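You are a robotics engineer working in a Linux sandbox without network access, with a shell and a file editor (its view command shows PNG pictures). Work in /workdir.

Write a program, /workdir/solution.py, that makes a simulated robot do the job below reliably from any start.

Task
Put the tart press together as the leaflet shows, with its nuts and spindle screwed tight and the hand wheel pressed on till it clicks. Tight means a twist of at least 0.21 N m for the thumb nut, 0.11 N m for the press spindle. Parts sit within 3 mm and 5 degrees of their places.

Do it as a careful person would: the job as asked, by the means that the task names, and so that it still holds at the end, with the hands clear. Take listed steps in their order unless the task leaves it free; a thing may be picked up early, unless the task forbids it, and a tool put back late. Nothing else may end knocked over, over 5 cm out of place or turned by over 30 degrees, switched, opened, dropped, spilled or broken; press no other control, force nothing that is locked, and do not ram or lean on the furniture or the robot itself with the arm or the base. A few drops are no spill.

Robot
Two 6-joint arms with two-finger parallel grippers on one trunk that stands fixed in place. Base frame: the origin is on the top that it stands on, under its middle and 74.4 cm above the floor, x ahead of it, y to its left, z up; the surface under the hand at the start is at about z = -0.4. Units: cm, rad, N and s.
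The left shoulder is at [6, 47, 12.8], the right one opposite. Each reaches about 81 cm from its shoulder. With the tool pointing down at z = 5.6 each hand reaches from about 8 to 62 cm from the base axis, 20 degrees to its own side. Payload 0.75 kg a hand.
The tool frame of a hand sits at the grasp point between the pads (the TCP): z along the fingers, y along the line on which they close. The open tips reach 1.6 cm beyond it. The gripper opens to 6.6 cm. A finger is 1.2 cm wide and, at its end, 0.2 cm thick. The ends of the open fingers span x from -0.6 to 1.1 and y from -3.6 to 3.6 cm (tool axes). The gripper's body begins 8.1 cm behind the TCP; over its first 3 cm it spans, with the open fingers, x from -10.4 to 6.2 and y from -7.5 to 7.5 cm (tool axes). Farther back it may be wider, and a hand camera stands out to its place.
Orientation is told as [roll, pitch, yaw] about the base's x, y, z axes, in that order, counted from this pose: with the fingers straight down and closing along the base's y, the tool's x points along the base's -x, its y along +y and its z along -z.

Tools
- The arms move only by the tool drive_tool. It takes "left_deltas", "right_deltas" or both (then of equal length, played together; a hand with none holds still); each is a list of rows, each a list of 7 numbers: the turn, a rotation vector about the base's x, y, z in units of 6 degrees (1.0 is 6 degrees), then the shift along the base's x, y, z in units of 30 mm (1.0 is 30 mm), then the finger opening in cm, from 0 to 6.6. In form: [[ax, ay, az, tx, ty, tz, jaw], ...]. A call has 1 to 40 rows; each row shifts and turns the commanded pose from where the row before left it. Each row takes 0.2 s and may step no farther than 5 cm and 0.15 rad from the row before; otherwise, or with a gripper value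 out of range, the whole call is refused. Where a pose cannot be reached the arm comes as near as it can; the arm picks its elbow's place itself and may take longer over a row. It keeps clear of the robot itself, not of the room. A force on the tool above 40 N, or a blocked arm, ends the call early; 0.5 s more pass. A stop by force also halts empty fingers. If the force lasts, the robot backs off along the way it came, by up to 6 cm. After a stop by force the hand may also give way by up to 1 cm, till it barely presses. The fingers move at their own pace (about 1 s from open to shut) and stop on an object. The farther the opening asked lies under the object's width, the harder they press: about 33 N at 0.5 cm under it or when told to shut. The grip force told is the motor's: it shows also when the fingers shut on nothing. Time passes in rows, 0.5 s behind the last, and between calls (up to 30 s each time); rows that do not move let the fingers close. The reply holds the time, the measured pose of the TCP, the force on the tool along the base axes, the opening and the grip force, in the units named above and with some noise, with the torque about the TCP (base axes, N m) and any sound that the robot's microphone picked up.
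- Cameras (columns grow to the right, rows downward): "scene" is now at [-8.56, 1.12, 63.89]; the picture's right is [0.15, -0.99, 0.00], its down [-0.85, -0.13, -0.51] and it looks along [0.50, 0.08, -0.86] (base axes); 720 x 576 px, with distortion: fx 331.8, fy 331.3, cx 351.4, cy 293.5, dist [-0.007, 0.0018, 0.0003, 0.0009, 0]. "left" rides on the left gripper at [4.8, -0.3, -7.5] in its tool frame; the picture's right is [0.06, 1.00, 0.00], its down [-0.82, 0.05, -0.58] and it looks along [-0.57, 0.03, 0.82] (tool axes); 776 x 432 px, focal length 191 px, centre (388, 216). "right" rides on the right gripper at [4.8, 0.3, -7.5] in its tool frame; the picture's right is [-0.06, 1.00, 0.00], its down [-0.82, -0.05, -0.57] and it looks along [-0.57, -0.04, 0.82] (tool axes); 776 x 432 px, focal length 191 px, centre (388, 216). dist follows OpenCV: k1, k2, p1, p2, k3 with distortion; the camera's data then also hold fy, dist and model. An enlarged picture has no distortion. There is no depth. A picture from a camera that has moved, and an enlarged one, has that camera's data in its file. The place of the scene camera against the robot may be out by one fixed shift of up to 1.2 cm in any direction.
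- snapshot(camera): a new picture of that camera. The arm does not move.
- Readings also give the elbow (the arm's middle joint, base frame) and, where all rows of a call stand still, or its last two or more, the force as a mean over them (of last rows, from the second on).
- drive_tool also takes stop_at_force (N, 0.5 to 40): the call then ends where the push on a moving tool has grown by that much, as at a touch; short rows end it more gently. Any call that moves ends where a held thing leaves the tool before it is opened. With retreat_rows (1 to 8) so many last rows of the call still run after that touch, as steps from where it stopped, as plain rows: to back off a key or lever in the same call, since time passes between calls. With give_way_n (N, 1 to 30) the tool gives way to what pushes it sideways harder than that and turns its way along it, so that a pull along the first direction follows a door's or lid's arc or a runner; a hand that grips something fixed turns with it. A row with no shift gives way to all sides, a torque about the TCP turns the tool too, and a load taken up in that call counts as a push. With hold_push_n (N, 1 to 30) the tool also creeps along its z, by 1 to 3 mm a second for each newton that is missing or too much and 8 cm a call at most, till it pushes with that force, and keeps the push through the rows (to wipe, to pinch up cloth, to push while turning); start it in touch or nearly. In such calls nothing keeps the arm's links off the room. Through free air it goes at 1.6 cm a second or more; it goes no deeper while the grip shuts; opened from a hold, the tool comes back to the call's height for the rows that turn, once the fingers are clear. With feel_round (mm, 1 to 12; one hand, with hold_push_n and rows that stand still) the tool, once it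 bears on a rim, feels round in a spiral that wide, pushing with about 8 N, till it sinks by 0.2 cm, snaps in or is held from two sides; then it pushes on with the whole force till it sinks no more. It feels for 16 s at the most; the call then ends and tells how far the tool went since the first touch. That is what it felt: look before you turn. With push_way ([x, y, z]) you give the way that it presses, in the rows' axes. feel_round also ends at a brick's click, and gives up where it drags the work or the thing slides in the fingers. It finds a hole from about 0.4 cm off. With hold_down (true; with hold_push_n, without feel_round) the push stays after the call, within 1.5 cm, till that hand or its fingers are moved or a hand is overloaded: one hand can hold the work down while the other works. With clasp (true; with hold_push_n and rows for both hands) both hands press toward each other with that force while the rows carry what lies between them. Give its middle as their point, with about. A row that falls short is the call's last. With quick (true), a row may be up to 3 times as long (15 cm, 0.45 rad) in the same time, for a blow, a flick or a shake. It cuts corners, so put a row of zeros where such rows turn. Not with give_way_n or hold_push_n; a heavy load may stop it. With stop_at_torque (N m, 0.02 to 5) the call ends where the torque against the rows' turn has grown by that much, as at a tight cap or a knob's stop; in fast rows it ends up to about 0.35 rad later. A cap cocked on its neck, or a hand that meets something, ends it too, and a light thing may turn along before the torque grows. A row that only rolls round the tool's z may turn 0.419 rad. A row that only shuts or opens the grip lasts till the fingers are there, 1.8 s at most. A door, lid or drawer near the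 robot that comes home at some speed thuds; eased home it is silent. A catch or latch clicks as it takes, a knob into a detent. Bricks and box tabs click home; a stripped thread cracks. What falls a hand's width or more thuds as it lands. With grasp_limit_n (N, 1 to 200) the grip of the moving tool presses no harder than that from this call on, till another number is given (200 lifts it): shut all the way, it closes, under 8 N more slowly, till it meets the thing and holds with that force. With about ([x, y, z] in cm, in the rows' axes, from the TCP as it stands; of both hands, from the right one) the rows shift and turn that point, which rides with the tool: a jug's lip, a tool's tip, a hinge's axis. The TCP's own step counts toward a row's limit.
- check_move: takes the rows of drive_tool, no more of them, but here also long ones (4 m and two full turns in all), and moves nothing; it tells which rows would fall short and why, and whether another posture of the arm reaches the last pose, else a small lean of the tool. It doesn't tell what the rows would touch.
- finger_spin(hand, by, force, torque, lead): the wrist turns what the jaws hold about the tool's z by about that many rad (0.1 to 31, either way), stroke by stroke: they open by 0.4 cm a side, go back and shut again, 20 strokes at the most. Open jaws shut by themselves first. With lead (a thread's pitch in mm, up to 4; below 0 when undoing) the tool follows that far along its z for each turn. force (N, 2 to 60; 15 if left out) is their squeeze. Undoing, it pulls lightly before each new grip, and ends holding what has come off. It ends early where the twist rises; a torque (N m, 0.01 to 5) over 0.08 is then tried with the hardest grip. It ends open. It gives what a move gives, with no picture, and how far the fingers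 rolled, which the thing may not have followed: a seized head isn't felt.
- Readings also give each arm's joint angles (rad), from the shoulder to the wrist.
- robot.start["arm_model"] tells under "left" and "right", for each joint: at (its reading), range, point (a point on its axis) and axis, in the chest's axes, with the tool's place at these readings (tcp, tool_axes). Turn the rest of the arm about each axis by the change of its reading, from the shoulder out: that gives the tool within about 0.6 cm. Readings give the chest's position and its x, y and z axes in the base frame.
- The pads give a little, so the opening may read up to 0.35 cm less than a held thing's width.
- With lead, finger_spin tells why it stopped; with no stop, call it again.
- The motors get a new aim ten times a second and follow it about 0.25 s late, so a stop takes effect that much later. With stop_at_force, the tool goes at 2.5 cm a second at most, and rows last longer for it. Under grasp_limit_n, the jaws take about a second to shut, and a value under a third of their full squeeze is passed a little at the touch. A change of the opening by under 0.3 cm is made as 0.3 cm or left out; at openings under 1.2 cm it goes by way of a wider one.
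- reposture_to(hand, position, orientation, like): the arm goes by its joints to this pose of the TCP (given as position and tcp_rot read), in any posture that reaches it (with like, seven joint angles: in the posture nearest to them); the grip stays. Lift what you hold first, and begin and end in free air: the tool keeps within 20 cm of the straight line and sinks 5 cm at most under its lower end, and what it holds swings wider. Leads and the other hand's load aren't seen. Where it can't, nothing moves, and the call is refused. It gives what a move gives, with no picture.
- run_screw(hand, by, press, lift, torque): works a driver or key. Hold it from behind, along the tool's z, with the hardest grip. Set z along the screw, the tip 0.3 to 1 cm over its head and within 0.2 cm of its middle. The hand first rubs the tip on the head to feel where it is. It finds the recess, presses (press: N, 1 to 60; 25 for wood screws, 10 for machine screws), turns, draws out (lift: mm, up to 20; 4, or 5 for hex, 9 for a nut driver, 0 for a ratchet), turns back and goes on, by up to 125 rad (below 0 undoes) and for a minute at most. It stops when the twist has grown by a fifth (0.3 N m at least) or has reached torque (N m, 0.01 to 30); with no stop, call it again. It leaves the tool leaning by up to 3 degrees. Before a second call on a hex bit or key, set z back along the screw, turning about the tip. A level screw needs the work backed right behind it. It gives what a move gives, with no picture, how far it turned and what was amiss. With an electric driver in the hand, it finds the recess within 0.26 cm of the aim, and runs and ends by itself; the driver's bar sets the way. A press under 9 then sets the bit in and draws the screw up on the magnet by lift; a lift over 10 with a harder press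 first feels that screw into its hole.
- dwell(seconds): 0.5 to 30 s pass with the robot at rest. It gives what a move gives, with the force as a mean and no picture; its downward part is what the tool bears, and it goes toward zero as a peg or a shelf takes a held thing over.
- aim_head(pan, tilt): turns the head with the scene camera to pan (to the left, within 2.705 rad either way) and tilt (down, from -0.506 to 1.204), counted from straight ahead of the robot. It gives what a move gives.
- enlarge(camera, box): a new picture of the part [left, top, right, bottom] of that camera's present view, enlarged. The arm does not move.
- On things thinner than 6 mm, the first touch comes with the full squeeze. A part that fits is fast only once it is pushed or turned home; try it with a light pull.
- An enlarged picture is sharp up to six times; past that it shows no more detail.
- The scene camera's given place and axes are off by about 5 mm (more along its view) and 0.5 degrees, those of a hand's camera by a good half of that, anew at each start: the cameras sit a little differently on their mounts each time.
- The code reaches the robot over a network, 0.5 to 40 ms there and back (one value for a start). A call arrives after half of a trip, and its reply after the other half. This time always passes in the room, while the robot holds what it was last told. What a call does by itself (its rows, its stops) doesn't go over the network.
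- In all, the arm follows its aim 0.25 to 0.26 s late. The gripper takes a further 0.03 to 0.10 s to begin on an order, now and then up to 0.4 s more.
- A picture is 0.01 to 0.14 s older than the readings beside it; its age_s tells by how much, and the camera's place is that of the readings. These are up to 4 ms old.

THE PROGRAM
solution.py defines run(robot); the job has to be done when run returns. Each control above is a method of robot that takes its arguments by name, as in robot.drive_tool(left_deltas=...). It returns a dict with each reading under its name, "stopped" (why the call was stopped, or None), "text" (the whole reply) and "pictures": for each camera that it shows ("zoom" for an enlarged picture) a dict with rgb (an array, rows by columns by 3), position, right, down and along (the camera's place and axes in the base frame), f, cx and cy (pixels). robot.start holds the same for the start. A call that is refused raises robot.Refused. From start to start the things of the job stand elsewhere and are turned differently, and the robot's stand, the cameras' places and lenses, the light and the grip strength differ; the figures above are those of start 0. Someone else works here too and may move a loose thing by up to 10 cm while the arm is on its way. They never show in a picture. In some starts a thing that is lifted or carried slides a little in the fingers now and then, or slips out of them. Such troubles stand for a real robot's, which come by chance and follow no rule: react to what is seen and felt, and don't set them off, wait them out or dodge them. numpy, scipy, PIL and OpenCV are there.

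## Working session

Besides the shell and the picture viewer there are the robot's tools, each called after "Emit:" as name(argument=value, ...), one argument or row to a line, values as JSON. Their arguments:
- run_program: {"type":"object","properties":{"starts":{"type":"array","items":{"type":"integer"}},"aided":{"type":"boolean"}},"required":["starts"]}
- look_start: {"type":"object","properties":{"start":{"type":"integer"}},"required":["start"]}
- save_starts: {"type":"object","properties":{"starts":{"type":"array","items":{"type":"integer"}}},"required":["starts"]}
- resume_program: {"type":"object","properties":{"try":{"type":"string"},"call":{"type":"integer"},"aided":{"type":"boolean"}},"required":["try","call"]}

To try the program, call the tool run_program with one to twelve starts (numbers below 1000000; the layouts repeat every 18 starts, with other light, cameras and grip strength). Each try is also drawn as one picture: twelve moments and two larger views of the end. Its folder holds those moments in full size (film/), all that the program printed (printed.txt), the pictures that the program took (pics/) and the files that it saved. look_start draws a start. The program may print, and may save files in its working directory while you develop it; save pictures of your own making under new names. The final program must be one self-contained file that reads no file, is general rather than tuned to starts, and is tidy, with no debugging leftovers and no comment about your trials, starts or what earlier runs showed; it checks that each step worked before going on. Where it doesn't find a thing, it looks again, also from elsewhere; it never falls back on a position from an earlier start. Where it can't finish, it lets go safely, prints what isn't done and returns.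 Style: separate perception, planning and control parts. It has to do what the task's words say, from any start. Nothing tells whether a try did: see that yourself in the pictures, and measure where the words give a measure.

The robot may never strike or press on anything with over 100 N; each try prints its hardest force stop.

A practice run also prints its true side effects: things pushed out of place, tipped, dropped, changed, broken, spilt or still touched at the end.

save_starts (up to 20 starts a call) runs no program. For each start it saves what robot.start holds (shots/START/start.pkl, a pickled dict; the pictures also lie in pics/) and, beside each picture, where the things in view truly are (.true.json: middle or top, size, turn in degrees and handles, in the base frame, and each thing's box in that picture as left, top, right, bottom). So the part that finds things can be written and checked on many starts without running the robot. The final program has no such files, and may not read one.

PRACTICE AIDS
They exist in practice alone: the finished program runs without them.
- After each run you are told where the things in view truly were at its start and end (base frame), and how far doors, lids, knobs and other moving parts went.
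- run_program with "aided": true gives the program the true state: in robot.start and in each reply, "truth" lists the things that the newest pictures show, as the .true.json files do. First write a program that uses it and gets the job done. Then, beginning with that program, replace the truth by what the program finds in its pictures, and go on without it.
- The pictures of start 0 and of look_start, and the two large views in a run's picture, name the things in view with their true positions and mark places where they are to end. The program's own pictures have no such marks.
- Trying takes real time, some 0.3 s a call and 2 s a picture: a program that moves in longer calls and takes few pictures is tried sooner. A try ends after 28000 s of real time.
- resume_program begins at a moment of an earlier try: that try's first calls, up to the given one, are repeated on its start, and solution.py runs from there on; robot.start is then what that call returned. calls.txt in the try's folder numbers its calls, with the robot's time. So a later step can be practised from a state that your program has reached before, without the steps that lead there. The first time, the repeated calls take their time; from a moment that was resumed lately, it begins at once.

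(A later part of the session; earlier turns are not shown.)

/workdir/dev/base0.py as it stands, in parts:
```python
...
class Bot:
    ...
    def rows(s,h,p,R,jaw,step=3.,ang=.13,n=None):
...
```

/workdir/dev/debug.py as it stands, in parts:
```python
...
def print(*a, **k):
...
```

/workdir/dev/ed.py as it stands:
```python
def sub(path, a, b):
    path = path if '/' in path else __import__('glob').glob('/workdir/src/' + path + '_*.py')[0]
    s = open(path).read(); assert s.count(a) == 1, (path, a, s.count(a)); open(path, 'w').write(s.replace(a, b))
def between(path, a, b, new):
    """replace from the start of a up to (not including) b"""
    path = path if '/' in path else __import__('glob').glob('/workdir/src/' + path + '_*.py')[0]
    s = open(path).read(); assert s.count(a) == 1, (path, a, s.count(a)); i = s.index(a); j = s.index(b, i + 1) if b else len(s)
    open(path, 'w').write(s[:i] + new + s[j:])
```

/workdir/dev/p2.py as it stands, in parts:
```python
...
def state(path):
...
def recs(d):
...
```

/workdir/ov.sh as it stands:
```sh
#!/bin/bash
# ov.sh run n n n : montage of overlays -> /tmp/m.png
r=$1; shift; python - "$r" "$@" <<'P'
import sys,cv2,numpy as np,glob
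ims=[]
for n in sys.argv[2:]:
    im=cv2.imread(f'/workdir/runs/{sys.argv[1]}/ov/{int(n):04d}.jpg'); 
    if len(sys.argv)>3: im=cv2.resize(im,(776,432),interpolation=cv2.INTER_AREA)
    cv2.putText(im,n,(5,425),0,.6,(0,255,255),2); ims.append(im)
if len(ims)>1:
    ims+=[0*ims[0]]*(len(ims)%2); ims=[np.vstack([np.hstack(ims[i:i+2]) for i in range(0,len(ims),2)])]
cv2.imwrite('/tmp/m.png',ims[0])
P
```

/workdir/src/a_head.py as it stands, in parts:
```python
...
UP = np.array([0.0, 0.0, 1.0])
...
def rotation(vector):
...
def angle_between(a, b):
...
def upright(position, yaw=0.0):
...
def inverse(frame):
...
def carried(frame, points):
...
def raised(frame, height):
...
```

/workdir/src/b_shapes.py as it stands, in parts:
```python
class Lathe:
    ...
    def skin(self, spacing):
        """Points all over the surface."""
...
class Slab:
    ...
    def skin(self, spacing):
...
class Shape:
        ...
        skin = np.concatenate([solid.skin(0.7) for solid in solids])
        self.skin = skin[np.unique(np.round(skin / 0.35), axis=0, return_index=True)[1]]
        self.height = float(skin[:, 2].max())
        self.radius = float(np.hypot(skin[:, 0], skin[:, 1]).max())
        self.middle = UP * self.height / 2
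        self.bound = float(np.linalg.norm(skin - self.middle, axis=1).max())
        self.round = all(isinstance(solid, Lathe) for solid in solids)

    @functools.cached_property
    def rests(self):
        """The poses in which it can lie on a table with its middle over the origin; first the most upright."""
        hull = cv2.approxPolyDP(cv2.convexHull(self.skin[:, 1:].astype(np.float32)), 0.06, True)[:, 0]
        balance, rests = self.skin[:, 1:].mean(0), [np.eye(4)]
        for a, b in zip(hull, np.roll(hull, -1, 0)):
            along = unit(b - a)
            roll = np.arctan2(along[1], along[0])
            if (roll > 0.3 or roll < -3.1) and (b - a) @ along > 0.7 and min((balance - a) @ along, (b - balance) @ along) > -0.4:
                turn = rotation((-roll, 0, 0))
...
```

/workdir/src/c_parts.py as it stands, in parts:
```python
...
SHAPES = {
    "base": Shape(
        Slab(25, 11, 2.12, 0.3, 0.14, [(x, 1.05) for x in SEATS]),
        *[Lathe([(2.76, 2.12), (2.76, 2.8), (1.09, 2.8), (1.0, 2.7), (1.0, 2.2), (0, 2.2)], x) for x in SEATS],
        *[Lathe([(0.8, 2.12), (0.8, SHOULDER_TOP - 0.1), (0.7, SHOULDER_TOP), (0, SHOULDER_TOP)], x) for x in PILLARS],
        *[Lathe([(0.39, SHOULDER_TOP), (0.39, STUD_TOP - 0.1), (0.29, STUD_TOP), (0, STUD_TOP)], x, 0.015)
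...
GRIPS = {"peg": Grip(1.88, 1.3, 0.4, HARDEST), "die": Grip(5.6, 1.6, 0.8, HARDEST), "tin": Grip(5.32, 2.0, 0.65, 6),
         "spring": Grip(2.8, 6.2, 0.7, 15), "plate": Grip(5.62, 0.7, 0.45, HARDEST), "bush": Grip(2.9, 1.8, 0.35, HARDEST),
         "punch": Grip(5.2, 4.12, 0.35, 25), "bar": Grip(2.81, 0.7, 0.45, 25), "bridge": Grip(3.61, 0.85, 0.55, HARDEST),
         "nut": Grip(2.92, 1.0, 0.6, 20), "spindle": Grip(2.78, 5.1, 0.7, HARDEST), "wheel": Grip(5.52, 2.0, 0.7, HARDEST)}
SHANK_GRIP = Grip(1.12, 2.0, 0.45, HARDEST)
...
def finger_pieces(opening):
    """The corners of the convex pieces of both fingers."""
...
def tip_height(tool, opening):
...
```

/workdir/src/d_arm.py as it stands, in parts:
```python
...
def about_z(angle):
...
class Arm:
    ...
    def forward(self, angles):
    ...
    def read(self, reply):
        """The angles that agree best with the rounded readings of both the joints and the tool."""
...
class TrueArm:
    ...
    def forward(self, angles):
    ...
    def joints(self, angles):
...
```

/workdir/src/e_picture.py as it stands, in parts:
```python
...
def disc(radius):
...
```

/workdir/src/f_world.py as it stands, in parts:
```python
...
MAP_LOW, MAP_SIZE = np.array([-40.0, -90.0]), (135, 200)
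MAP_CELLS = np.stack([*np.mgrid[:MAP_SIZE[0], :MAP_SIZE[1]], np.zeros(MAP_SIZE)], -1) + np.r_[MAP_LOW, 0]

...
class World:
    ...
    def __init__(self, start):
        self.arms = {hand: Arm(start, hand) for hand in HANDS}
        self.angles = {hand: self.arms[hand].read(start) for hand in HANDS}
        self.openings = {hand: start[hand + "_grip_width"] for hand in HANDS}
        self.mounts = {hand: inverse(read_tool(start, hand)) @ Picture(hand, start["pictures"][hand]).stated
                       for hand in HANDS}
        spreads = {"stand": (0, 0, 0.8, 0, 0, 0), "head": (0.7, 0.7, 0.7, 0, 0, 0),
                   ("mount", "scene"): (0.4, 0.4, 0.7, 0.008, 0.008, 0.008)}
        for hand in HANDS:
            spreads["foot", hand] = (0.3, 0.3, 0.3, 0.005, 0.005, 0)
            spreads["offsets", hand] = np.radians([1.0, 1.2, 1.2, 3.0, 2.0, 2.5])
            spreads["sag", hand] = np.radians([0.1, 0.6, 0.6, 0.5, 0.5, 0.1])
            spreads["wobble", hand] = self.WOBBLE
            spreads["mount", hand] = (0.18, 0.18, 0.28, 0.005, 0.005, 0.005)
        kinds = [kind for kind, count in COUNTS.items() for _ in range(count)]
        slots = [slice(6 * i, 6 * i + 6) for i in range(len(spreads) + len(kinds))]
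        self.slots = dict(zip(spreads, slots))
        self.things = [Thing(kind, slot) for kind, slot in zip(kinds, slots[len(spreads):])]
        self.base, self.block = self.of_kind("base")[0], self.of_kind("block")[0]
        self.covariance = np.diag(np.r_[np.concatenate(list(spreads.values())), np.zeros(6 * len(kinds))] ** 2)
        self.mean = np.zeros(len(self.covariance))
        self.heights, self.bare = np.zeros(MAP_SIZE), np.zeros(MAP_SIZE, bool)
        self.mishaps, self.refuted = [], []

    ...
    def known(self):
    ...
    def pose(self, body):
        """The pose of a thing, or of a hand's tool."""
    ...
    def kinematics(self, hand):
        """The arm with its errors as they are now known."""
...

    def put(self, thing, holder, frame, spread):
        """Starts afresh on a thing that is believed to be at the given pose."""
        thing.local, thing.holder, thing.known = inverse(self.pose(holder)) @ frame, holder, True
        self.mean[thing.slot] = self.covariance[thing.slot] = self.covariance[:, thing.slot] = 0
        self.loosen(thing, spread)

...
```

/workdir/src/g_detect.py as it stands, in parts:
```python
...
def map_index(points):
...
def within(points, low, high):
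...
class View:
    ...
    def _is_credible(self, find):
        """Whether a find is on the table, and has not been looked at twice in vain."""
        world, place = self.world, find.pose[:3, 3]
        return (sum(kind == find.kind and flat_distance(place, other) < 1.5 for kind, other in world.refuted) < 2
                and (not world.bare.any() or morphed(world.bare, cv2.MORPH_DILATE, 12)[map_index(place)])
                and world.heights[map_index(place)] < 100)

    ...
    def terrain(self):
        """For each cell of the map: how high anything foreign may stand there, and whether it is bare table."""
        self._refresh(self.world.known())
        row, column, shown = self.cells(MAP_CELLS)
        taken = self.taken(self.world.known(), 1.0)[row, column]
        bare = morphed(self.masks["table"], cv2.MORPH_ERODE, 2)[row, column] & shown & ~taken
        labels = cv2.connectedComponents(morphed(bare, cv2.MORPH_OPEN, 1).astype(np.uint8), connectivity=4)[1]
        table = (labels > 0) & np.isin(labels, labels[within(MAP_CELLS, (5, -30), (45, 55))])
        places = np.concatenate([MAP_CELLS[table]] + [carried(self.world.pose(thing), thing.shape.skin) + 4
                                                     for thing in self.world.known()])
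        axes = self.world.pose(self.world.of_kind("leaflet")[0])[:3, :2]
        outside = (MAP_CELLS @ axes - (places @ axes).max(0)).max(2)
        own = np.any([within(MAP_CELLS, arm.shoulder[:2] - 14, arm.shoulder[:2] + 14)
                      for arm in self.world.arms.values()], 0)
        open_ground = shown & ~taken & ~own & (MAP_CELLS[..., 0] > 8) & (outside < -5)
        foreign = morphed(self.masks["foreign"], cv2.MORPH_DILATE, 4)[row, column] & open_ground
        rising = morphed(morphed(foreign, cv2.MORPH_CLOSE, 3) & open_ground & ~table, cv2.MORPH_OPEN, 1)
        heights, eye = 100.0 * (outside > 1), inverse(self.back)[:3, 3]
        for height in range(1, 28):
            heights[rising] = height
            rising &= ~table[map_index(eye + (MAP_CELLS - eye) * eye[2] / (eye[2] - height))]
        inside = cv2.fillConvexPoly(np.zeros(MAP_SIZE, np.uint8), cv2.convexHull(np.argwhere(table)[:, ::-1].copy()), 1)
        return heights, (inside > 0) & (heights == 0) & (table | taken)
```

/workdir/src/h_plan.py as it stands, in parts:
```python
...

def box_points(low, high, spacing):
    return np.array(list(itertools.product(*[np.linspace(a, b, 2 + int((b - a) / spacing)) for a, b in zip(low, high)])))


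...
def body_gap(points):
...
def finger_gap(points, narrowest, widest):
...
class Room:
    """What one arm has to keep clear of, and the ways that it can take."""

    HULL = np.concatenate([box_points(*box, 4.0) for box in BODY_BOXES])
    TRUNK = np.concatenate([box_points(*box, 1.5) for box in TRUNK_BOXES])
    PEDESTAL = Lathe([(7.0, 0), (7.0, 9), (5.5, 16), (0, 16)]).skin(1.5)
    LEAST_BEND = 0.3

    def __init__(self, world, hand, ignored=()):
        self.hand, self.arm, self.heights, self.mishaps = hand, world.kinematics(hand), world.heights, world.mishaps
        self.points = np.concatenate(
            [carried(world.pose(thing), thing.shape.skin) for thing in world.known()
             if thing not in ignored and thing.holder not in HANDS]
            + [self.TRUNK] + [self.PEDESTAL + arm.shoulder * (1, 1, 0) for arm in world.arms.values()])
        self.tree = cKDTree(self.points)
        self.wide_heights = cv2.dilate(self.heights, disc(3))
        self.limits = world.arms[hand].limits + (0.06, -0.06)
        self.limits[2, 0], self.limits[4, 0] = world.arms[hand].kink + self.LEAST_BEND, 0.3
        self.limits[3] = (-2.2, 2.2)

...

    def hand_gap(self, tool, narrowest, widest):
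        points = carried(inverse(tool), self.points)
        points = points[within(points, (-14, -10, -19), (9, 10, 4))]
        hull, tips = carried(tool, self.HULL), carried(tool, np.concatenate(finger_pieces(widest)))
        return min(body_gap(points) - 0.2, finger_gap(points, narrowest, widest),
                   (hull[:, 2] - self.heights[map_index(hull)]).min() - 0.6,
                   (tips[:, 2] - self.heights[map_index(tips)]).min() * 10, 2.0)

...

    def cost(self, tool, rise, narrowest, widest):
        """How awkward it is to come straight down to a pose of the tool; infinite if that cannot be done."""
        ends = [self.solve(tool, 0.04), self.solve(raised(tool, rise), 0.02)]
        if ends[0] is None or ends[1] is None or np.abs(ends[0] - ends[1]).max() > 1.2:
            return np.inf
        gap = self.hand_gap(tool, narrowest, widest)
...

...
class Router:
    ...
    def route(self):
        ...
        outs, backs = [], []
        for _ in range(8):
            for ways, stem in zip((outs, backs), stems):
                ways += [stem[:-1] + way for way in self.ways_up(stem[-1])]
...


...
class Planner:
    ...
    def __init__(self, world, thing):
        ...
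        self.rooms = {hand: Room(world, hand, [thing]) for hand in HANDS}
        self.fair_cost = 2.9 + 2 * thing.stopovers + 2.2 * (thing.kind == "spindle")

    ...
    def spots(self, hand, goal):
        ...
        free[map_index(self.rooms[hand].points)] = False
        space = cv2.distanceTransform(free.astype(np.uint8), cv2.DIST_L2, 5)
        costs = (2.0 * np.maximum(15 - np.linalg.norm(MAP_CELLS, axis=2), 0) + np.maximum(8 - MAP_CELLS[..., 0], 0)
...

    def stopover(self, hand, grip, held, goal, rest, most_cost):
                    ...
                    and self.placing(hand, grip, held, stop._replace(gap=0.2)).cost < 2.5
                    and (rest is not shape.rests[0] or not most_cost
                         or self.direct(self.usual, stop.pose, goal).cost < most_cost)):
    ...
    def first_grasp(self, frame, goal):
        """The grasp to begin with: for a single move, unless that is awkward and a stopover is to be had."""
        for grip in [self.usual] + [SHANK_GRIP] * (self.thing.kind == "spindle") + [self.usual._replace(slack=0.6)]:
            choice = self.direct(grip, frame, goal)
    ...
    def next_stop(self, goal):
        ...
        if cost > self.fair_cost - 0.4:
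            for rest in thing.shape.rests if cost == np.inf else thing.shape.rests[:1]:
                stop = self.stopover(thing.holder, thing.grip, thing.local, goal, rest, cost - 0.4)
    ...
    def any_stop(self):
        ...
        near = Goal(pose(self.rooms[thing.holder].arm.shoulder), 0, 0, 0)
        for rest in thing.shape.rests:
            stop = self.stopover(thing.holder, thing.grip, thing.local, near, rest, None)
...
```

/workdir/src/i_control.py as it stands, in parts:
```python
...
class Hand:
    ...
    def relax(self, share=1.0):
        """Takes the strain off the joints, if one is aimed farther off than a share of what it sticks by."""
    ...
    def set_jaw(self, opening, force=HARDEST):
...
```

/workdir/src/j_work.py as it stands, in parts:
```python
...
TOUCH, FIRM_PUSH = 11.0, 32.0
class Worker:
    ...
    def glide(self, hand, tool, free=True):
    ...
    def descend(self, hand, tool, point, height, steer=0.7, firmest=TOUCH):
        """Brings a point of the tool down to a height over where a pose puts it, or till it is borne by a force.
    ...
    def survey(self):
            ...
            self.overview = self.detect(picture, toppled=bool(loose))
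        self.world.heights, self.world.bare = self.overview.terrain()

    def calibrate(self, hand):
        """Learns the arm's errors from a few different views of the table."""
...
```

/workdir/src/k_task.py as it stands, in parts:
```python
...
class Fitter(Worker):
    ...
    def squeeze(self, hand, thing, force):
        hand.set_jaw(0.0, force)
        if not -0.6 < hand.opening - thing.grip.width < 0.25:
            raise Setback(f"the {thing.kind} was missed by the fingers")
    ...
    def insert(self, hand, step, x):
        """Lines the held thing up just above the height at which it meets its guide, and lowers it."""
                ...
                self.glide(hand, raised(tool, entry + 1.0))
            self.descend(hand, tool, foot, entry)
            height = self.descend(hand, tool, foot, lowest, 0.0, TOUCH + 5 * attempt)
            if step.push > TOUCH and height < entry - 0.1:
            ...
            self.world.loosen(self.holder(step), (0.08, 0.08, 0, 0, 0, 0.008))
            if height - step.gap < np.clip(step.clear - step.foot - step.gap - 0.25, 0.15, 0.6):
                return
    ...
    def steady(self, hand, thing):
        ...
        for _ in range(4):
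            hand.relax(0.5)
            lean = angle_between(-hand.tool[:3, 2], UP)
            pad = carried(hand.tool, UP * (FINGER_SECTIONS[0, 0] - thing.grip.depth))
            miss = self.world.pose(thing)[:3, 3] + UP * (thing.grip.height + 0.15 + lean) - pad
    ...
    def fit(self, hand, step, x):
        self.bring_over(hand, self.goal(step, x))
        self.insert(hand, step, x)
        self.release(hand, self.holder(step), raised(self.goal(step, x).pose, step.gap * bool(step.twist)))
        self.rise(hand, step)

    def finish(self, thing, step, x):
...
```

```bash
cd /workdir && grep -n "STEP tin" runs/032_start21/log.txt; awk -F'|' '$1>=235 && $1<=300' runs/032_start21/log.txt | cut -c1-170; ls runs/032_start21/ov | tr '\n' ' ' | sed 's/.jpg//g' | cut -c150-; cd dev; python rr.py 032_start21 258 270
```

```text
71:214|274 STEP tin -3.7
84:240|312 STEP tin 3.7
236|308   desc 3 to 0.58 got 0.64 [-0.0 -0.2 0.2 0.0 -0.0] [1.3 -0.7 4.2]
237|309   desc 1 to 0.45 got 0.48 [-0.3 0.0 0.1 -0.0 -0.1] [1.5 -3.1 4.5]
240|312   look tool [0.1 0.0 -0.2 -0.0 0.0 0.0] base 0.86 [0.4 -0.1 -0.1] tin 0.95 [-0.2 0.0 -0.1 -0.2 0.0 0.0]
240|312 put tin on base [-36.4 -0.0 40.1 0.2 -0.0 -87.0]
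240|312 STEP tin 3.7
240|312 take tin right cost 2.5 [120.5 -242.1 29.9 20.9 -11.3 151.2] [1.6 0.0 2.4 -0.4 1.0 2.4]
243|324   look tool [0.5 0.6 -0.4 -0.0 -0.0 -0.2] base 0.00 [0.1 -0.2 0.0] tin 0.95 [0.9 -0.2 0.0 0.0 0.0 0.0]
249|331   desc 6 to 0.00 got -0.04 [-0.5 -0.7 -0.2 0.1 -0.2] [-1.1 2.4 6.4]
250|332   took 5.21 8.3
252|334   look tool [0.1 -0.0 -0.1 0.1 0.0 -0.1] base 0.00 [0.0 0.0 0.0] tin 0.94 [-0.4 -1.9 1.0 -3.0 1.3 -0.0]
254|340   look tool [0.3 -0.4 -0.1 -0.0 0.0 0.0] base 0.84 [-0.0 0.1 0.0] tin 0.95 [-0.3 -0.1 0.3 -0.3 0.3 0.0]
259|345   desc 5 to 1.48 got 1.35 [0.6 0.7 0.1 -0.1 0.1] [-2.1 -4.7 2.3]
260|345   look tool [-0.2 0.1 -0.0 0.0 -0.1 0.0] base 0.87 [-0.1 0.0 -0.0] tin 0.95 [-0.3 0.1 0.2 -0.0 0.3 0.0]
264|349   desc 4 to 0.58 got 0.67 [0.1 -0.3 -0.1 0.1 -0.2] [4.8 12.4 13.2]
266|351   desc 2 to 0.45 got 0.66 [-0.4 -0.9 -0.4 0.3 -0.2] [3.1 11.4 14.6]
270|355   look tool [0.5 0.4 0.0 -0.0 0.0 -0.1] base 0.84 [-0.2 -0.1 0.1] tin 0.92 [-1.3 -3.1 1.4 -5.4 3.7 -0.0]
270|355 put tin on base [36.6 -3.3 41.6 3.7 5.4 -0.2]
270|355 SETBACK the tin doesn't sit in its place
271|357 STEP recovered
274|369   look tool [0.1 0.0 0.2 -0.1 -0.0 -0.0] base 0.84 [-0.0 0.1 0.0] tin 0.94 [-1.2 -0.3 0.2 -0.2 0.3 0.0]
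274|369 FORGET tin [327.4 88.1 41.9 -4.5 5.2 76.3]
274|369 SETBACK the tin offers no grasp
275|374 STEP recovered
282|380 detect scene missing ['tin'] new
282|380 detect scene missing ['tin'] new
282|380 RUMMAGED tin [34.3 -5.5 43.2 9.6 13.5 144.3]
284|391   look tool [0.4 0.4 0.2 -0.0 0.0 -0.1] base 0.81 [-0.0 0.1 -0.0] tin 0.94 [0.1 -0.5 1.1 -1.3 -2.3 0.2]
284|391 take tin left cost 2.7 [326.0 90.2 73.2 2.6 -2.7 118.7] [-1.0 0.4 1.5 0.1 1.2 0.2]
286|396   look tool [0.2 0.1 -0.2 -0.1 0.0 0.0] base 0.85 [0.0 -0.0 -0.0] tin 0.95 [0.5 0.2 -0.3 -0.6 -0.0 0.0]
291|401   desc 5 to 0.00 got 0.06 [0.1 0.4 0.1 0.0 -0.0] [2.2 -2.6 4.8]
292|403 SETBACK the tin was missed by the fingers
294|406 STEP recovered
296|410   look tool [0.4 0.2 0.0 -0.0 0.0 -0.1] base 0.82 [-0.0 0.1 -0.0] tin 0.95 [-0.3 -0.3 0.3 0.1 -0.3 0.0]
296|410 take tin left cost 1.7 [324.1 93.5 73.2 0.4 3.4 -65.8] [-1.0 0.5 1.4 0.1 1.3 -2.9]
298|421   look tool [1.2 0.1 0.1 0.0 -0.0 -0.1] base 0.84 [-0.0 0.0 0.0] tin 0.93 [0.6 0.3 -0.4 -0.2 0.4 -0.0]
 0243 0252 0254 0260 0270 0274 0282 0284 0286 0296 0298 0308 0310 0318 0321 0330 0332 0341 0343 0352 0358 0361 
258 343.8 r send [32.37  9.1   8.68] q [ 1.15  0.72  1.02 -0.03  0.95  0.34] F [1 3 4] T 0.0 w 5.21 7.9  
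259 344.7 r send [32.31  9.01  8.19] q [ 1.15  0.72  1.03 -0.03  0.95  0.34] F [-2 -5  2] T 0.0 w 5.21 8.3  
261 346.0 r send [32.36  9.1   7.99] q [ 1.15  0.72  1.03 -0.03  0.94  0.34] F [0 1 5] T -0.04 w 5.21 8.5  
262 347.0 r send [32.4   9.17  7.88] q [ 1.15  0.73  1.03 -0.03  0.93  0.34] F [3 4 5] T -0.02 w 5.21 8.4  
263 347.9 r send [32.35  9.16  7.58] q [ 1.15  0.73  1.04 -0.03  0.92  0.34] F [1 4 6] T -0.01 w 5.21 8.2  
264 348.8 r send [32.36  9.11  7.5 ] q [ 1.15  0.72  1.05 -0.03  0.92  0.34] F [ 5 12 13] T -0.14 w 5.21 7.8  
265 349.8 r send [32.38  9.12  7.5 ] q [ 1.15  0.72  1.05 -0.03  0.91  0.34] F [ 3  8 10] T -0.1 w 5.21 8.5  
266 350.7 r send [32.4   9.15  7.49] q [ 1.15  0.72  1.05 -0.03  0.9   0.34] F [ 3 11 15] T -0.19 w 5.21 8.1  
267 351.4 r send [32.42  9.19  7.54] q [ 1.15  0.72  1.05 -0.03  0.9   0.34] F [2 7 1] T -0.05 w 5.21 8.1  
268 353.0 r send [32.2   9.3   7.56] q [ 1.16  0.72  1.05 -0.03  0.9   0.34] F [ 5 11  1] T 0.02 w 6.59 0.1  
269 354.7 r send [32.24  9.24 11.38] q [ 1.16  0.69  0.99 -0.03  0.99  0.34] F [-2 -3 -6] T -0.03 w 6.59 0.0  
```

```bash
cd /workdir && ./ov.sh 032_start21 260 270 274 284 && cd dev && python rr.py 032_start28 346 351;  python rr.py 032_start21 291 293; cd ..; sed -n '/^class Shape/,$p' src/b_shapes.py
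```

```text
346 444.2 r send [12.06 -8.59  3.29] q [ 1.43  0.31  1.88 -0.07  0.97  0.03] F [0 2 5] T -0.02 w 5.38 8.0  
347 445.1 r send [12.03 -8.56  3.07] q [ 1.43  0.31  1.89 -0.07  0.96  0.03] F [1 3 5] T -0.02 w 5.38 7.9  
348 446.0 r send [12.04 -8.57  2.96] q [ 1.43  0.31  1.89 -0.07  0.96  0.03] F [ 2  4 10] T -0.04 w 5.36 7.8  
349 447.6 r send [11.99 -8.62  2.51] q [ 1.43  0.32  1.89 -0.07  0.95  0.03] F [0 0 1] T -0.03 w 5.06 5.2 stopped in row 2 (right hand): the held thing left the tool; the commanded pose is now the measured one 
350 449.6 r new [11.99 -8.62  2.51] q [ 1.43  0.32  1.89 -0.07  0.95  0.03] F [0 0 0] T 0.01 w 5.06 5.3  
351 451.1 r send [11.99 -8.38  5.02] q [ 1.43  0.28  1.87 -0.07  1.01  0.04] F [ 0 -2 -8] T 0.08 w 5.06 5.4  
291 401.2 l send [32.6   8.91  7.36] q [-0.97  0.42  1.53  0.08  1.17  0.21] F [ 2 -3  5] T -0.03 w 6.59 0.0  
292 402.9 l send [32.52  8.97  7.07] q [-0.97  0.43  1.54  0.08  1.16  0.21] F [ 3 -2  4] T -0.04 w 5.59 6.1  
293 404.1 l send [32.5   8.95  7.08] q [-0.97  0.43  1.54  0.08  1.16  0.21] F [-3  4  1] T -0.04 w 6.59 0.0  
class Shape:
    """A rigid thing made of lathes and slabs, standing on z = 0."""

    def __init__(self, *solids, reversible=False):
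        self.solids, self.reversible = solids, reversible
        skin = np.concatenate([solid.skin(0.7) for solid in solids])
        self.skin = skin[np.unique(np.round(skin / 0.35), axis=0, return_index=True)[1]]
        self.height = float(skin[:, 2].max())
        self.radius = float(np.hypot(skin[:, 0], skin[:, 1]).max())
        self.middle = UP * self.height / 2
        self.bound = float(np.linalg.norm(skin - self.middle, axis=1).max())
        self.round = all(isinstance(solid, Lathe) for solid in solids)

    def rests(self):
        """The poses in which it can lie on a table with its middle over the origin; first the most upright."""
        hull = cv2.approxPolyDP(cv2.convexHull(self.skin[:, 1:].astype(np.float32)), 0.06, True)[:, 0]
        balance, rests = self.skin[:, 1:].mean(0), [np.eye(4)]
        for a, b in zip(hull, np.roll(hull, -1, 0)):
            along = unit(b - a)
            roll = np.arctan2(along[1], along[0])
            if (roll > 0.3 or roll < -3.1) and (b - a) @ along > 0.7 and min((balance - a) @ along, (b - balance) @ along) > -0.4:
                turn = rotation((-roll, 0, 0))
                rests.append(pose((0, -turn[1] @ self.middle, -(self.skin @ turn[2]).min()), turn))
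        rests = sorted(rests, key=lambda rest: -rest[2, 2])[:len(rests) - self.reversible]
        stands = self.skin[self.skin[:, 2] < 0.05, 1].max() > 0.1 * self.height
        return rests if stands else rests[1:2]

    def edges(self, eye, spacing):
        return np.concatenate([solid.edges(eye, spacing) for solid in self.solids])

    def hides(self, points, eye):
        ray = eye - points
        t = np.clip(((self.middle - points) * ray).sum(1) / (ray * ray).sum(1), 0, 1)
        near = np.flatnonzero(np.linalg.norm(points + t[:, None] * ray - self.middle, axis=1) < self.bound)
        hidden = np.zeros(len(points), bool)
        for solid in self.solids:
            if len(near):
                hit = solid.hides(points[near], eye)
                hidden[near[hit]] = True
                near = near[~hit]
        return hidden


def bore(x, radius, low, high, chamfer):
    """The wall of a hole with chamfered mouths."""
    return Lathe([(radius + chamfer, high), (radius, high - chamfer), (radius, low + chamfer),
                  (radius + chamfer, low)], x)
```

View /tmp/m.png

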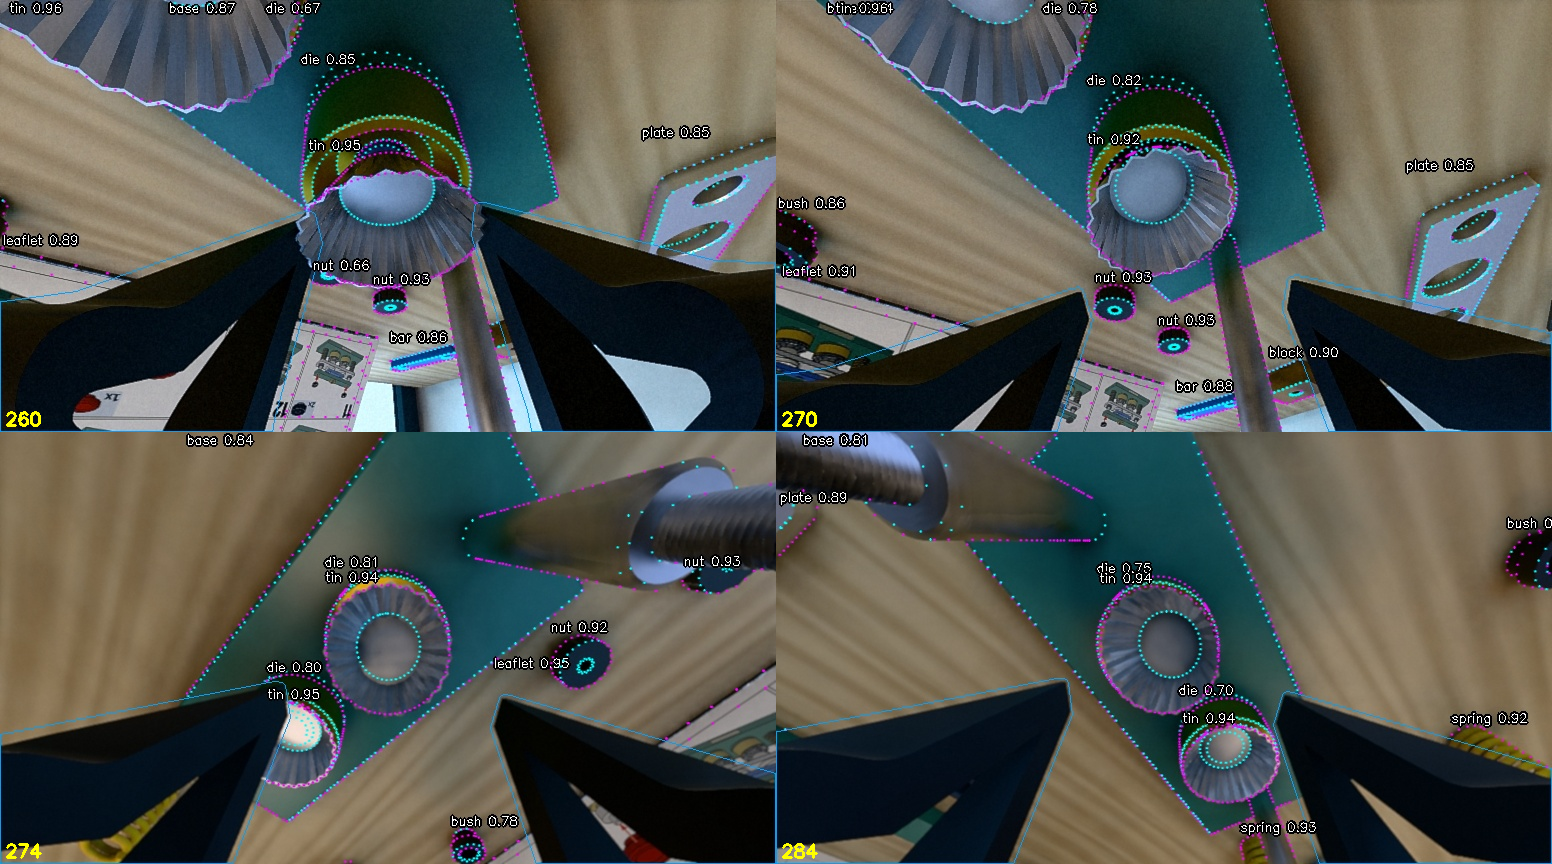

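```bash
cd /workdir && cat > dev/jd.py <<'E'
exec(open('/workdir/dev/p2.py').read())
G=collections.defaultdict(list)
for d in sorted(glob.glob('/workdir/runs/'+sys.argv[1]+'_start*')):
    R=recs(d)
    for z,a,b in zip(R,R[1:],R[2:]):
        if a['hand']!=b['hand'] or b['r'].get('stopped'): continue
        h=b['hand']; rows=b['k'].get(h+'_deltas')
        if not rows: continue
        m=np.r_[(b['tool']-a['tool'])[:3,3]@about_z(b['q'][0]),(a['tool']-z['tool'])[2,3]]*10
        if 'grasp_limit_n' in b['k']:
            if a['tool'][2,3]<16.5: G['close' if rows[0][6]==0 else 'open', 'hard' if b['k']['grasp_limit_n']>10 else 'soft'].append(m)
        elif len(rows)==1: G['relax',b['load'] in('tin','spring')].append(m)
for k,v in G.items():
    v=np.array(v); print(k,len(v)); 
    for i,n in enumerate('rtz'): print('   ',n,np.percentile(v[:,i],[1,10,50,90,99]))
E
python dev/jd.py '03[02]'; python - <<'E'
exec(open('/workdir/dev/lib.py').read())
for k,s in SHAPES.items():
    if k in GRIPS: print(k,[int(round(np.degrees(angle_between(r[:3,2],UP)))) for r in s.rests])
E
```

```text
('close', 'hard') 163
    r [-1.72 -0.77 -0.08  0.41  1.15]
    t [-1.09 -0.33 -0.01  0.33  1.31]
    z [-3.32 -1.6  -0.46 -0.    0.13]
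('relax', False) 652
    r [-1.16 -0.34 -0.01  0.12  1.05]
    t [-0.54 -0.16  0.    0.14  0.71]
    z [-1.58 -0.1   0.    0.39  2.33]
('open', 'hard') 235
    r [-1.05 -0.43  0.    0.65  1.45]
    t [-3.97 -0.46  0.    0.68  5.81]
    z [-1.19 -0.12  0.01  0.55  1.79]
('close', 'soft') 51
    r [-1.33 -0.92 -0.34  0.71  1.73]
    t [-1.17 -0.68 -0.07  0.42  1.08]
    z [-3.53 -2.77 -1.11 -0.11  0.17]
peg [0, 90]
die [0, 90, 180]
tin [0, 63, 180]
spring [0, 90]
plate [0, 90]
bush [0, 67, 90, 180]
punch [0, 65, 76, 155, 180]
bar [0, 90]
bridge [0, 90, 113, 179]
nut [0, 90, 180]
spindle [79]
wheel [0, 47, 90, 180]
```

```bash
cd /workdir && grep -B3 -A3 "SETBACK.*left the tool" runs/028_start9/log.txt | cut -c1-150; grep -B2 -A1 "left the tool" runs/017_start0/log.txt | cut -c1-150 | head; ls runs/032_start33/st | tr '\n' ' '; python - <<'E'
exec(open('/workdir/dev/p2.py').read())
w,_=state('/workdir/runs/032_start33/st/277.pkl'); R={r['n']:r for r in recs('/workdir/runs/032_start33')}
p=R[272]['tool'][:3,3].copy()
for r in R[274]['k']['left_deltas']: p=p+3*np.array(r[3:6]); print(p,np.array(r[:3])*6)
for t in w.known():
    if t.kind in('die','tin','base'): print(t.kind,w.pose(t)[:3,3])
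E
for d in runs/0{28,30,31,32}_start*; do echo ${d##*/} $(grep -c '  took' $d/log.txt); done | tr '\n' ';'; python dev/ih.py 2>&1 | tail -20
```

```text
49|83 slide [-1.9 2.4 2.7] [0.9 0.7 0.8] 5.41 [18.6, -23.4, -14.3] [0.05, 0.22, 0.21] [ -2 -69   3   1  14  14]
50|84 slide [-3.0 3.7 3.9] [0.5 0.4 0.8] 5.41 [24.5, -28.0, -13.1] [0.05, 0.18, 0.17] [ -5 -69   5   0  20  12]
51|85 ! drive_tool {} stopped in row 2 (left hand): the held thing left the tool; the commanded pose is now the measured one {} 
51|85 SETBACK the left arm was stopped in row 2 (left hand): the held thing left the tool; the commanded pose is now the measured one
51|85 Traceback (most recent call last):
  File "solution.py", line 2260, in run
    if RESUME: (globals().get('experiment') or Fitter.assemble)(restore(Spy(robot), RESUME))
184|255   desc 5 to 0.00 got 0.05 [0.1 0.0 -0.2 -0.0 0.3] [1.0 0.9 5.3]
186|257   took 5.53 23.1
187|259 ! drive_tool {} stopped in row 6 (right hand): the held thing left the tool; the commanded pose is now the measured one {} 
187|259 SETBACK the right arm was stopped in row 6 (right hand): the held thing left the tool; the commanded pose is now the measured one
188|261 FORGET die [254.9 -156.0 32.9 0.4 0.5 -0.0]
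119.pkl 174.pkl 217.pkl 262.pkl 277.pkl 284.pkl 290.pkl 326.pkl 327.pkl 335.pkl 341.pkl 347.pkl 353.pkl 359.pkl 365.pkl 379.pkl 38.pkl 400.pkl 411.pkl 416.pkl 421.pkl 43.pkl 433.pkl 439.pkl first.pkl [18.32  2.33  7.74] [ 0.05 -0.02  0.12]
[18.32  2.42 10.81] [ 0.   -0.05  0.2 ]
[18.25  2.74 13.86] [ 0.01 -0.03  0.2 ]
[21.34  2.26 11.52] [1.87 0.58 5.36]
[24.32  2.   10.83] [-0.2  -0.04  4.97]
[27.3   1.98 10.09] [-0.19 -0.04  4.88]
[30.27  2.18  9.32] [-0.19 -0.05  4.8 ]
[32.18  2.42  8.8 ] [-0.12 -0.04  3.08]
[32.91  2.54  8.59] [-0.05 -0.02  1.18]
[32.91  2.54  8.59] [0. 0. 0.]
base [31.89  5.99  0.  ]
die [32.41  2.31  2.77]
die [31.55  9.79  2.7 ]
tin [ 35.81 -12.74   0.  ]
028_start9 0;030_start19 17;030_start26 26;030_start29 22;031_start26;032_start20 26;032_start21 8;032_start25 27;032_start28 28;032_start32 10;032_start33 6;032_start34 29;032_start35 12;grep: runs/031_start26/log.txt: No such file or directory
```

```bash
cd /workdir && python - <<'E'
exec(open('dev/ed.py').read())
# shapes
sub('b','''                turn = rotation((-roll, 0, 0))
                rests.append(pose((0, -turn[1] @ self.middle, -(self.skin @ turn[2]).min()), turn))
''','''                rests.append(self.tipped(roll))
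''')
sub('b','''    @functools.cached_property
    def rests(self):''','''    def tipped(self, roll):
        """The pose in which it touches a table with its middle over the origin, rolled by some angle."""
        turn = rotation((-roll, 0, 0))
        return pose((0, -turn[1] @ self.middle, -(self.skin @ turn[2]).min()), turn)

    @functools.cached_property
    def rests(self):''')
sub('b','The poses in which it can lie on a table with its middle over the origin; first the most upright.','The poses in which it can lie on a table; first the most upright.')
# world
sub('f','''MAP_CELLS = np.stack''','''WALL = 100.0
MAP_CELLS = np.stack''')
sub('f','''        self.heights, self.bare = np.zeros(MAP_SIZE), np.zeros(MAP_SIZE, bool)
''','''        self.heights, self.bare, self.clutter = np.zeros(MAP_SIZE), np.zeros(MAP_SIZE, bool), np.zeros(MAP_SIZE, bool)
''')
sub('f','''    def put(self, thing, holder, frame, spread):''','''    def chart(self, heights, bare):
        """Takes up a new map.  What stands in it while no part is missing is clutter."""
        self.heights, self.bare = heights, bare
        self.clutter = heights > 0 if self.known() == self.things else self.clutter | (heights == WALL)

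    def put(self, thing, holder, frame, spread):''')
sub('g','''                and world.heights[map_index(place)] < 100)''','''                and not world.clutter[map_index(place)])''')
sub('g','''100.0 * (outside > 1)''','''WALL * (outside > 1)''')
sub('g','Whether a find is on the table, and has','Whether a find is on the table, clear of its clutter, and has')
sub('j','''        self.world.heights, self.world.bare = self.overview.terrain()

    def calibrate''','''        self.world.chart(*self.overview.terrain())

    def calibrate''')
sub('j','''                self.world.heights, self.world.bare = self.overview.terrain()''','''                self.world.chart(*self.overview.terrain())''')
# room
sub('h','''    LEAST_BEND = 0.3
''','''    LEAST_BEND = 0.3
    # The robot keeps the gripper's body and its fingers so far from the axis of the arm's foot.
    FOOT_ZONES = (11.3, 12.3)
''')
sub('h','''        self.hand, self.arm, self.heights, self.mishaps = hand, world.kinematics(hand), world.heights, world.mishaps
''','''        self.hand, self.arm, self.mishaps = hand, world.kinematics(hand), world.mishaps
''')
sub('h','''        self.wide_heights = cv2.dilate(self.heights, disc(3))
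''','''        self.foot = self.arm.shoulder * (1, 1, 0) + np.outer((0, 3, 6), UP)
        walled = world.heights == WALL
        self.wall_gaps, self.heights = depth_in(~walled) - depth_in(walled), world.heights * ~walled
        self.wide_heights = cv2.dilate(self.heights, disc(3))
''')
sub('h','''def box_points(''','''def depth_in(mask):
    return cv2.distanceTransform(mask.astype(np.uint8), cv2.DIST_L2, 5)


def box_points(''')
sub('h','''cv2.distanceTransform(free.astype(np.uint8), cv2.DIST_L2, 5)''','depth_in(free)')
between('h','    def hand_gap(','    def cost(','''    def ground_gap(self, points, heights):
        cells = map_index(points)
        return min((points[:, 2] - heights[cells]).min(), self.wall_gaps[cells].min())

    def hand_gap(self, tool, narrowest, widest):
        points, foot = carried(inverse(tool), self.points), carried(inverse(tool), self.foot)
        points = points[within(points, (-14, -10, -19), (9, 10, 4))]
        return min(body_gap(points) - 0.2, finger_gap(points, narrowest, widest),
                   body_gap(foot) - self.FOOT_ZONES[0], finger_gap(foot, 0, widest) - self.FOOT_ZONES[1],
                   self.ground_gap(carried(tool, self.HULL), self.heights) - 0.6,
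                   self.ground_gap(carried(tool, np.concatenate(finger_pieces(widest))), self.heights) * 10, 2.0)

    def arm_gap(self, angles):
        shoulder, _, elbow, wrist = self.arm.joints(angles)[:4]
        line = np.concatenate([np.linspace((shoulder + elbow) / 2, elbow, 5), np.linspace(elbow, wrist, 11)])
        return min(self.tree.query(line, distance_upper_bound=8)[0].min() - 3.8,
                   self.ground_gap(line, self.wide_heights) - 3.5,
                   body_gap(carried(inverse(self.arm.forward(angles)), line[:-3])) - 2.6, 2.0)

    def load_gap(self, frame, shape):
        points = carried(frame, shape.skin[::4])
        return min(self.tree.query(points, distance_upper_bound=3)[0].min() - 0.3, self.ground_gap(points, self.heights))

''')
sub('h','''        for _ in range(8):
            for ways, stem''','''        for _ in range(8 if self.ends[1][1] > -0.3 else 0):
            for ways, stem''')
# planner: toppling stops, shallow grip on the press
sub('h','''        self.fair_cost =''','''        self.rests = sorted(thing.shape.rests + [thing.shape.tipped(np.pi / 2)] * (thing.kind in ("tin", "punch")),
                            key=lambda rest: -rest[2, 2])
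        self.fair_cost =''')
s=open('src/h_plan.py').read()
s=s.replace('thing.shape.rests if cost == np.inf else thing.shape.rests[:1]','self.rests if cost == np.inf else self.rests[:1]').replace('for rest in thing.shape.rests:','for rest in self.rests:').replace(' shape.rests',' self.rests')
open('src/h_plan.py','w').write(s)
sub('h','''        for grip in [self.usual] + [SHANK_GRIP] * (self.thing.kind == "spindle") + [self.usual._replace(slack=0.6)]:''','''        usual = self.usual._replace(depth=0.25) if self.thing.holder and self.thing.kind == "tin" else self.usual
        for grip in [usual] + [SHANK_GRIP] * (self.thing.kind == "spindle") + [usual._replace(slack=0.6)]:''')
sub('k','''        hand.set_jaw(0.0, force)
''','''        hand.relax(0.5)
        hand.set_jaw(0.0, force)
''')
sub('k','''        self.insert(hand, step, x)
''','''        self.insert(hand, step, x)
        if step.gap and not step.twist and hand.push > TOUCH:
            self.glide(hand, raised(hand.tool, 0.12), free=False)
''')
E
grep -n "rests" src/h_plan.py; (python dev/dry.py 14 17 7 15 6 1 2 3 0 > /tmp/d1.txt 2>&1 & python dev/dry.py 4 5 8 9 10 11 12 13 16 > /tmp/d2.txt 2>&1; wait); cat /tmp/d1.txt /tmp/d2.txt
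```

```text
228:        self.rests = sorted(thing.shape.rests + [thing.shape.tipped(np.pi / 2)] * (thing.kind in ("tin", "punch")),
294:        """A place on the table for a held thing.  If it rests there as laid out, it can be taken on to its goal."""
303:                    and (rest is not self.rests[0] or not most_cost
317:        for rest in self.rests:
321:            if rest is self.rests[0] or next_lean < lean - 0.8:
344:            for rest in self.rests if cost == np.inf else self.rests[:1]:
354:        for rest in self.rests:
Traceback (most recent call last):
  File "/workdir/dev/dry.py", line 29, in <module>
    f.assemble(); f.stand_back(); P(a,f'{time.time()-t:.0f}s','OK' if f.is_done(STEPS[-1],0) else 'FAIL',*out,flush=True)
    ~~~~~~~~~~^^
  File "/workdir/src/k_task.py", line 379, in assemble
    self.accomplish(step, x)
    ~~~~~~~~~~~~~~~^^^^^^^^^
  File "/workdir/src/k_task.py", line 369, in accomplish
    self.advance(step, x)
    ~~~~~~~~~~~~^^^^^^^^^
  File "/workdir/src/k_task.py", line 336, in advance
    self.move(thing, step, x)
    ~~~~~~~~~^^^^^^^^^^^^^^^^
  File "/workdir/src/k_task.py", line 320, in move
    self.fit(hand, step, x)
    ~~~~~~~~^^^^^^^^^^^^^^^
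  File "/workdir/src/k_task.py", line 259, in fit
    if step.gap and not step.twist and hand.push > TOUCH:
                                       ^^^^^^^^^
  File "/workdir/src/i_control.py", line 36, in push
    outward, _, upward = self.reply[self.name + "_ft_force"] @ about_z(self.angles[0])
                         ~~~~~~~~~~^^^^^^^^^^^^^^^^^^^^^^^^^
KeyError: 'left_ft_force'
Traceback (most recent call last):
  File "/workdir/dev/dry.py", line 29, in <module>
    f.assemble(); f.stand_back(); P(a,f'{time.time()-t:.0f}s','OK' if f.is_done(STEPS[-1],0) else 'FAIL',*out,flush=True)
    ~~~~~~~~~~^^
  File "/workdir/src/k_task.py", line 379, in assemble
    self.accomplish(step, x)
    ~~~~~~~~~~~~~~~^^^^^^^^^
  File "/workdir/src/k_task.py", line 369, in accomplish
    self.advance(step, x)
    ~~~~~~~~~~~~^^^^^^^^^
  File "/workdir/src/k_task.py", line 336, in advance
    self.move(thing, step, x)
    ~~~~~~~~~^^^^^^^^^^^^^^^^
  File "/workdir/src/k_task.py", line 320, in move
    self.fit(hand, step, x)
    ~~~~~~~~^^^^^^^^^^^^^^^
  File "/workdir/src/k_task.py", line 259, in fit
    if step.gap and not step.twist and hand.push > TOUCH:
                                       ^^^^^^^^^
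  File "/workdir/src/i_control.py", line 36, in push
    outward, _, upward = self.reply[self.name + "_ft_force"] @ about_z(self.angles[0])
                         ~~~~~~~~~~^^^^^^^^^^^^^^^^^^^^^^^^^
KeyError: 'left_ft_force'
```

```bash
cd /workdir && python - <<'E'
exec(open('dev/ed.py').read())
sub('k','''        if step.gap and not step.twist and hand.push > TOUCH:
            self.glide(hand, raised(hand.tool, 0.12), free=False)
''','')
sub('k','''            self.descend(hand, tool, foot, entry)
''','''            if step.kind == "tin":
                lowest = max(step.clear + 0.2 - tip_height(tool, hand.opening), 0.1)
            self.descend(hand, tool, foot, max(entry, lowest))
''')
sub('k','''            if height - step.gap < np.clip(''','''            if height - max(step.gap, lowest) < np.clip(''')
E
(python dev/dry.py 14 17 7 15 6 1 2 3 0 > /tmp/d1.txt 2>&1 & python dev/dry.py 4 5 8 9 10 11 12 13 16 > /tmp/d2.txt 2>&1; wait); cat /tmp/d1.txt /tmp/d2.txt
```

```text
14 46s OK  pegL0 pegL0 dieL24 dieR0 dieL0 tinL24 tinR45 tinL0 sprL12 sprL0 plaL36!3.5 plaL0 busL0 busR0 busL0 punL12 punL0 barL0 briL0 nutL0 (lean0 5.2) nutL0 (lean0 5.2) spiL35!3.8 spiL0 (lean0 5.2) wheR9 wheL0
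17 51s OK  pegL0 pegL0 dieL0 dieR0 dieL0 tinL24 tinR0 tinL0 sprL24 sprR9 sprL0 plaL18 plaL0 busL12 busL0 punR24 punR18 punL0 barL0 briL0 nutL12 (lean0 5.2) nutL0 (lean0 5.2) spiL27!4.9 spiL0 (lean0 5.2) wheR0 wheL0
7 76s OK  pegR0 pegL0 pegL0 dieR0 dieL0 dieR0 dieL0 tinR0 tinL0 tinL0 sprR24 sprR0 sprL0 plaL0 busR24 busR0 busL0 punR18 punL0 punR0 punL0 barL0 briL0 nutL12 (lean2 5.2) nutL0 (lean0 5.2) spiL22 spiL27!4.6 spiL0 (lean0 5.2) wheR0 wheL12
15 48s OK  pegR0 pegL0 dieR0 dieR24 tinL0 tinR24 sprR12 sprR0 sprL0 plaL36!6.4* plaL0 busL24 busR0 busL0 punR12 punR0 punL0 barL0 briL0 nutL24 (lean0 5.2) nutL0 (lean0 5.2) spiL55 spiL0 (lean0 5.2) wheR24
Traceback (most recent call last):
  File "/workdir/dev/dry.py", line 29, in <module>
    f.assemble(); f.stand_back(); P(a,f'{time.time()-t:.0f}s','OK' if f.is_done(STEPS[-1],0) else 'FAIL',*out,flush=True)
    ~~~~~~~~~~^^
  File "/workdir/src/k_task.py", line 379, in assemble
    self.accomplish(step, x)
    ~~~~~~~~~~~~~~~^^^^^^^^^
  File "/workdir/src/k_task.py", line 369, in accomplish
    self.advance(step, x)
    ~~~~~~~~~~~~^^^^^^^^^
  File "/workdir/src/k_task.py", line 331, in advance
    thing = self.part_for(step, x)
  File "/workdir/src/k_task.py", line 298, in part_for
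    self.take_stock(step, x)
    ~~~~~~~~~~~~~~~^^^^^^^^^
  File "/workdir/src/k_task.py", line 281, in take_stock
    self.survey()
    ~~~~~~~~~~~^^
  File "/workdir/src/j_work.py", line 136, in survey
    picture = self.scene_picture()
  File "/workdir/src/j_work.py", line 83, in scene_picture
    whole, tiles = Picture("scene", self.robot.start["pictures"]["scene"]), []
                                    ~~~~~~~~~~~~~~~~^^^^^^^^^^^^
KeyError: 'pictures'
4 29s OK  pegL0 pegL0 dieL0 dieL24 tinL0 tinR9 tinL0 sprL0 sprL0 plaL0 busL0 busL0 punL24 punL54 punL0 barL0 briL0 nutL0 (lean0 5.2) nutL0 (lean0 5.2) spiL28!5.0 spiL0 (lean0 5.2) wheL0
5 44s OK  pegL0 pegL0 dieL0 dieR24 tinR0 tinR24 sprR12 sprR0 sprL0 plaL0 busR12 busL12 punR24 punL12 barL0 briL0 nutL24 (lean0 5.2) nutL0 (lean0 5.2) spiL55 spiL12 (lean0 5.2) wheR0 wheL12
8 81s OK  pegL0 pegL24 dieL24 dieR0 dieL0 tinL12 tinR0 tinL0 sprL24 sprL24 plaL0 busL0 busL24 punR0 punL0 punR0 punL12 barL0 briL0 nutL0 (lean0 5.2) nutL24 (lean11 5.2) spiL26!4.6 spiL12 (lean0 5.2) wheR0 wheL12
9 57s OK  pegL24 pegR24 dieL12 dieL12 tinR9 tinR24 sprR12 sprR0 sprL0 plaL12 busL18 busR12 busL0 punR12 punR0 punL0 barL24 briL12 nutR24 (lean0 5.2) nutL0 (lean0 5.2) spiL0 spiL27!4.7 spiL12 (lean5 5.2) wheR0 wheL12
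10 56s OK  pegL12 pegL0 dieL24 dieR0 dieL12 tinL12 tinR0 tinL0 sprR24 sprR0 sprL12 plaL12 busR12 busL0 punR24 punR0 punL0 barL0 briL12 nutL24 (lean2 5.2) nutL0 (lean0 5.2) spiL56 spiL12 (lean3 5.2) wheR0 wheL12
11 57s OK  pegR0 pegL0 dieR0 dieR24 tinL12 tinR24 sprR12 sprR0 sprL12 plaL24 busR12 busL0 punR12 punR0 punL12 barL12 briL24 nutR24 (lean0 5.2) nutL0 (lean0 5.2) spiL40* spiL55 spiL24 (lean11 5.2) wheR0 wheL24
12 59s OK  pegL24 pegL0 dieL12 dieL24 tinL24 tinR0 tinL0 sprR24 sprR0 sprL0 plaL0 busR24 busL12 punR0 punL12 punR0 punL0 barL0 briL0 nutL24 (lean11 5.2) nutL0 (lean0 5.2) spiL11 spiL27!4.6 spiL12 (lean0 5.2) wheR0 wheL12
13 37s OK  pegL0 pegL0 dieL0 dieL12 tinL0 tinL0 sprL12 sprR0 sprL0 plaL0 busL24 busL0 punL0 punR18 punL0 barL0 briL0 nutL0 (lean0 5.2) nutL0 (lean0 5.2) spiL45!3.8 spiL0 (lean0 5.2) wheR0 wheL0
16 66s OK  pegL0 pegL0 dieR36 dieL0 dieR9 dieL0 tinR0 tinL0 tinR0 tinL0 sprL24 sprR0 sprL0 plaL0 busL12 busR0 busL0 punL24 punR0 punL0 barL0 briL0 nutL12 (lean3 5.2) nutL0 (lean0 5.2) spiL2 spiL20!5.2 spiL0 (lean0 5.2) wheR0 wheL0
```

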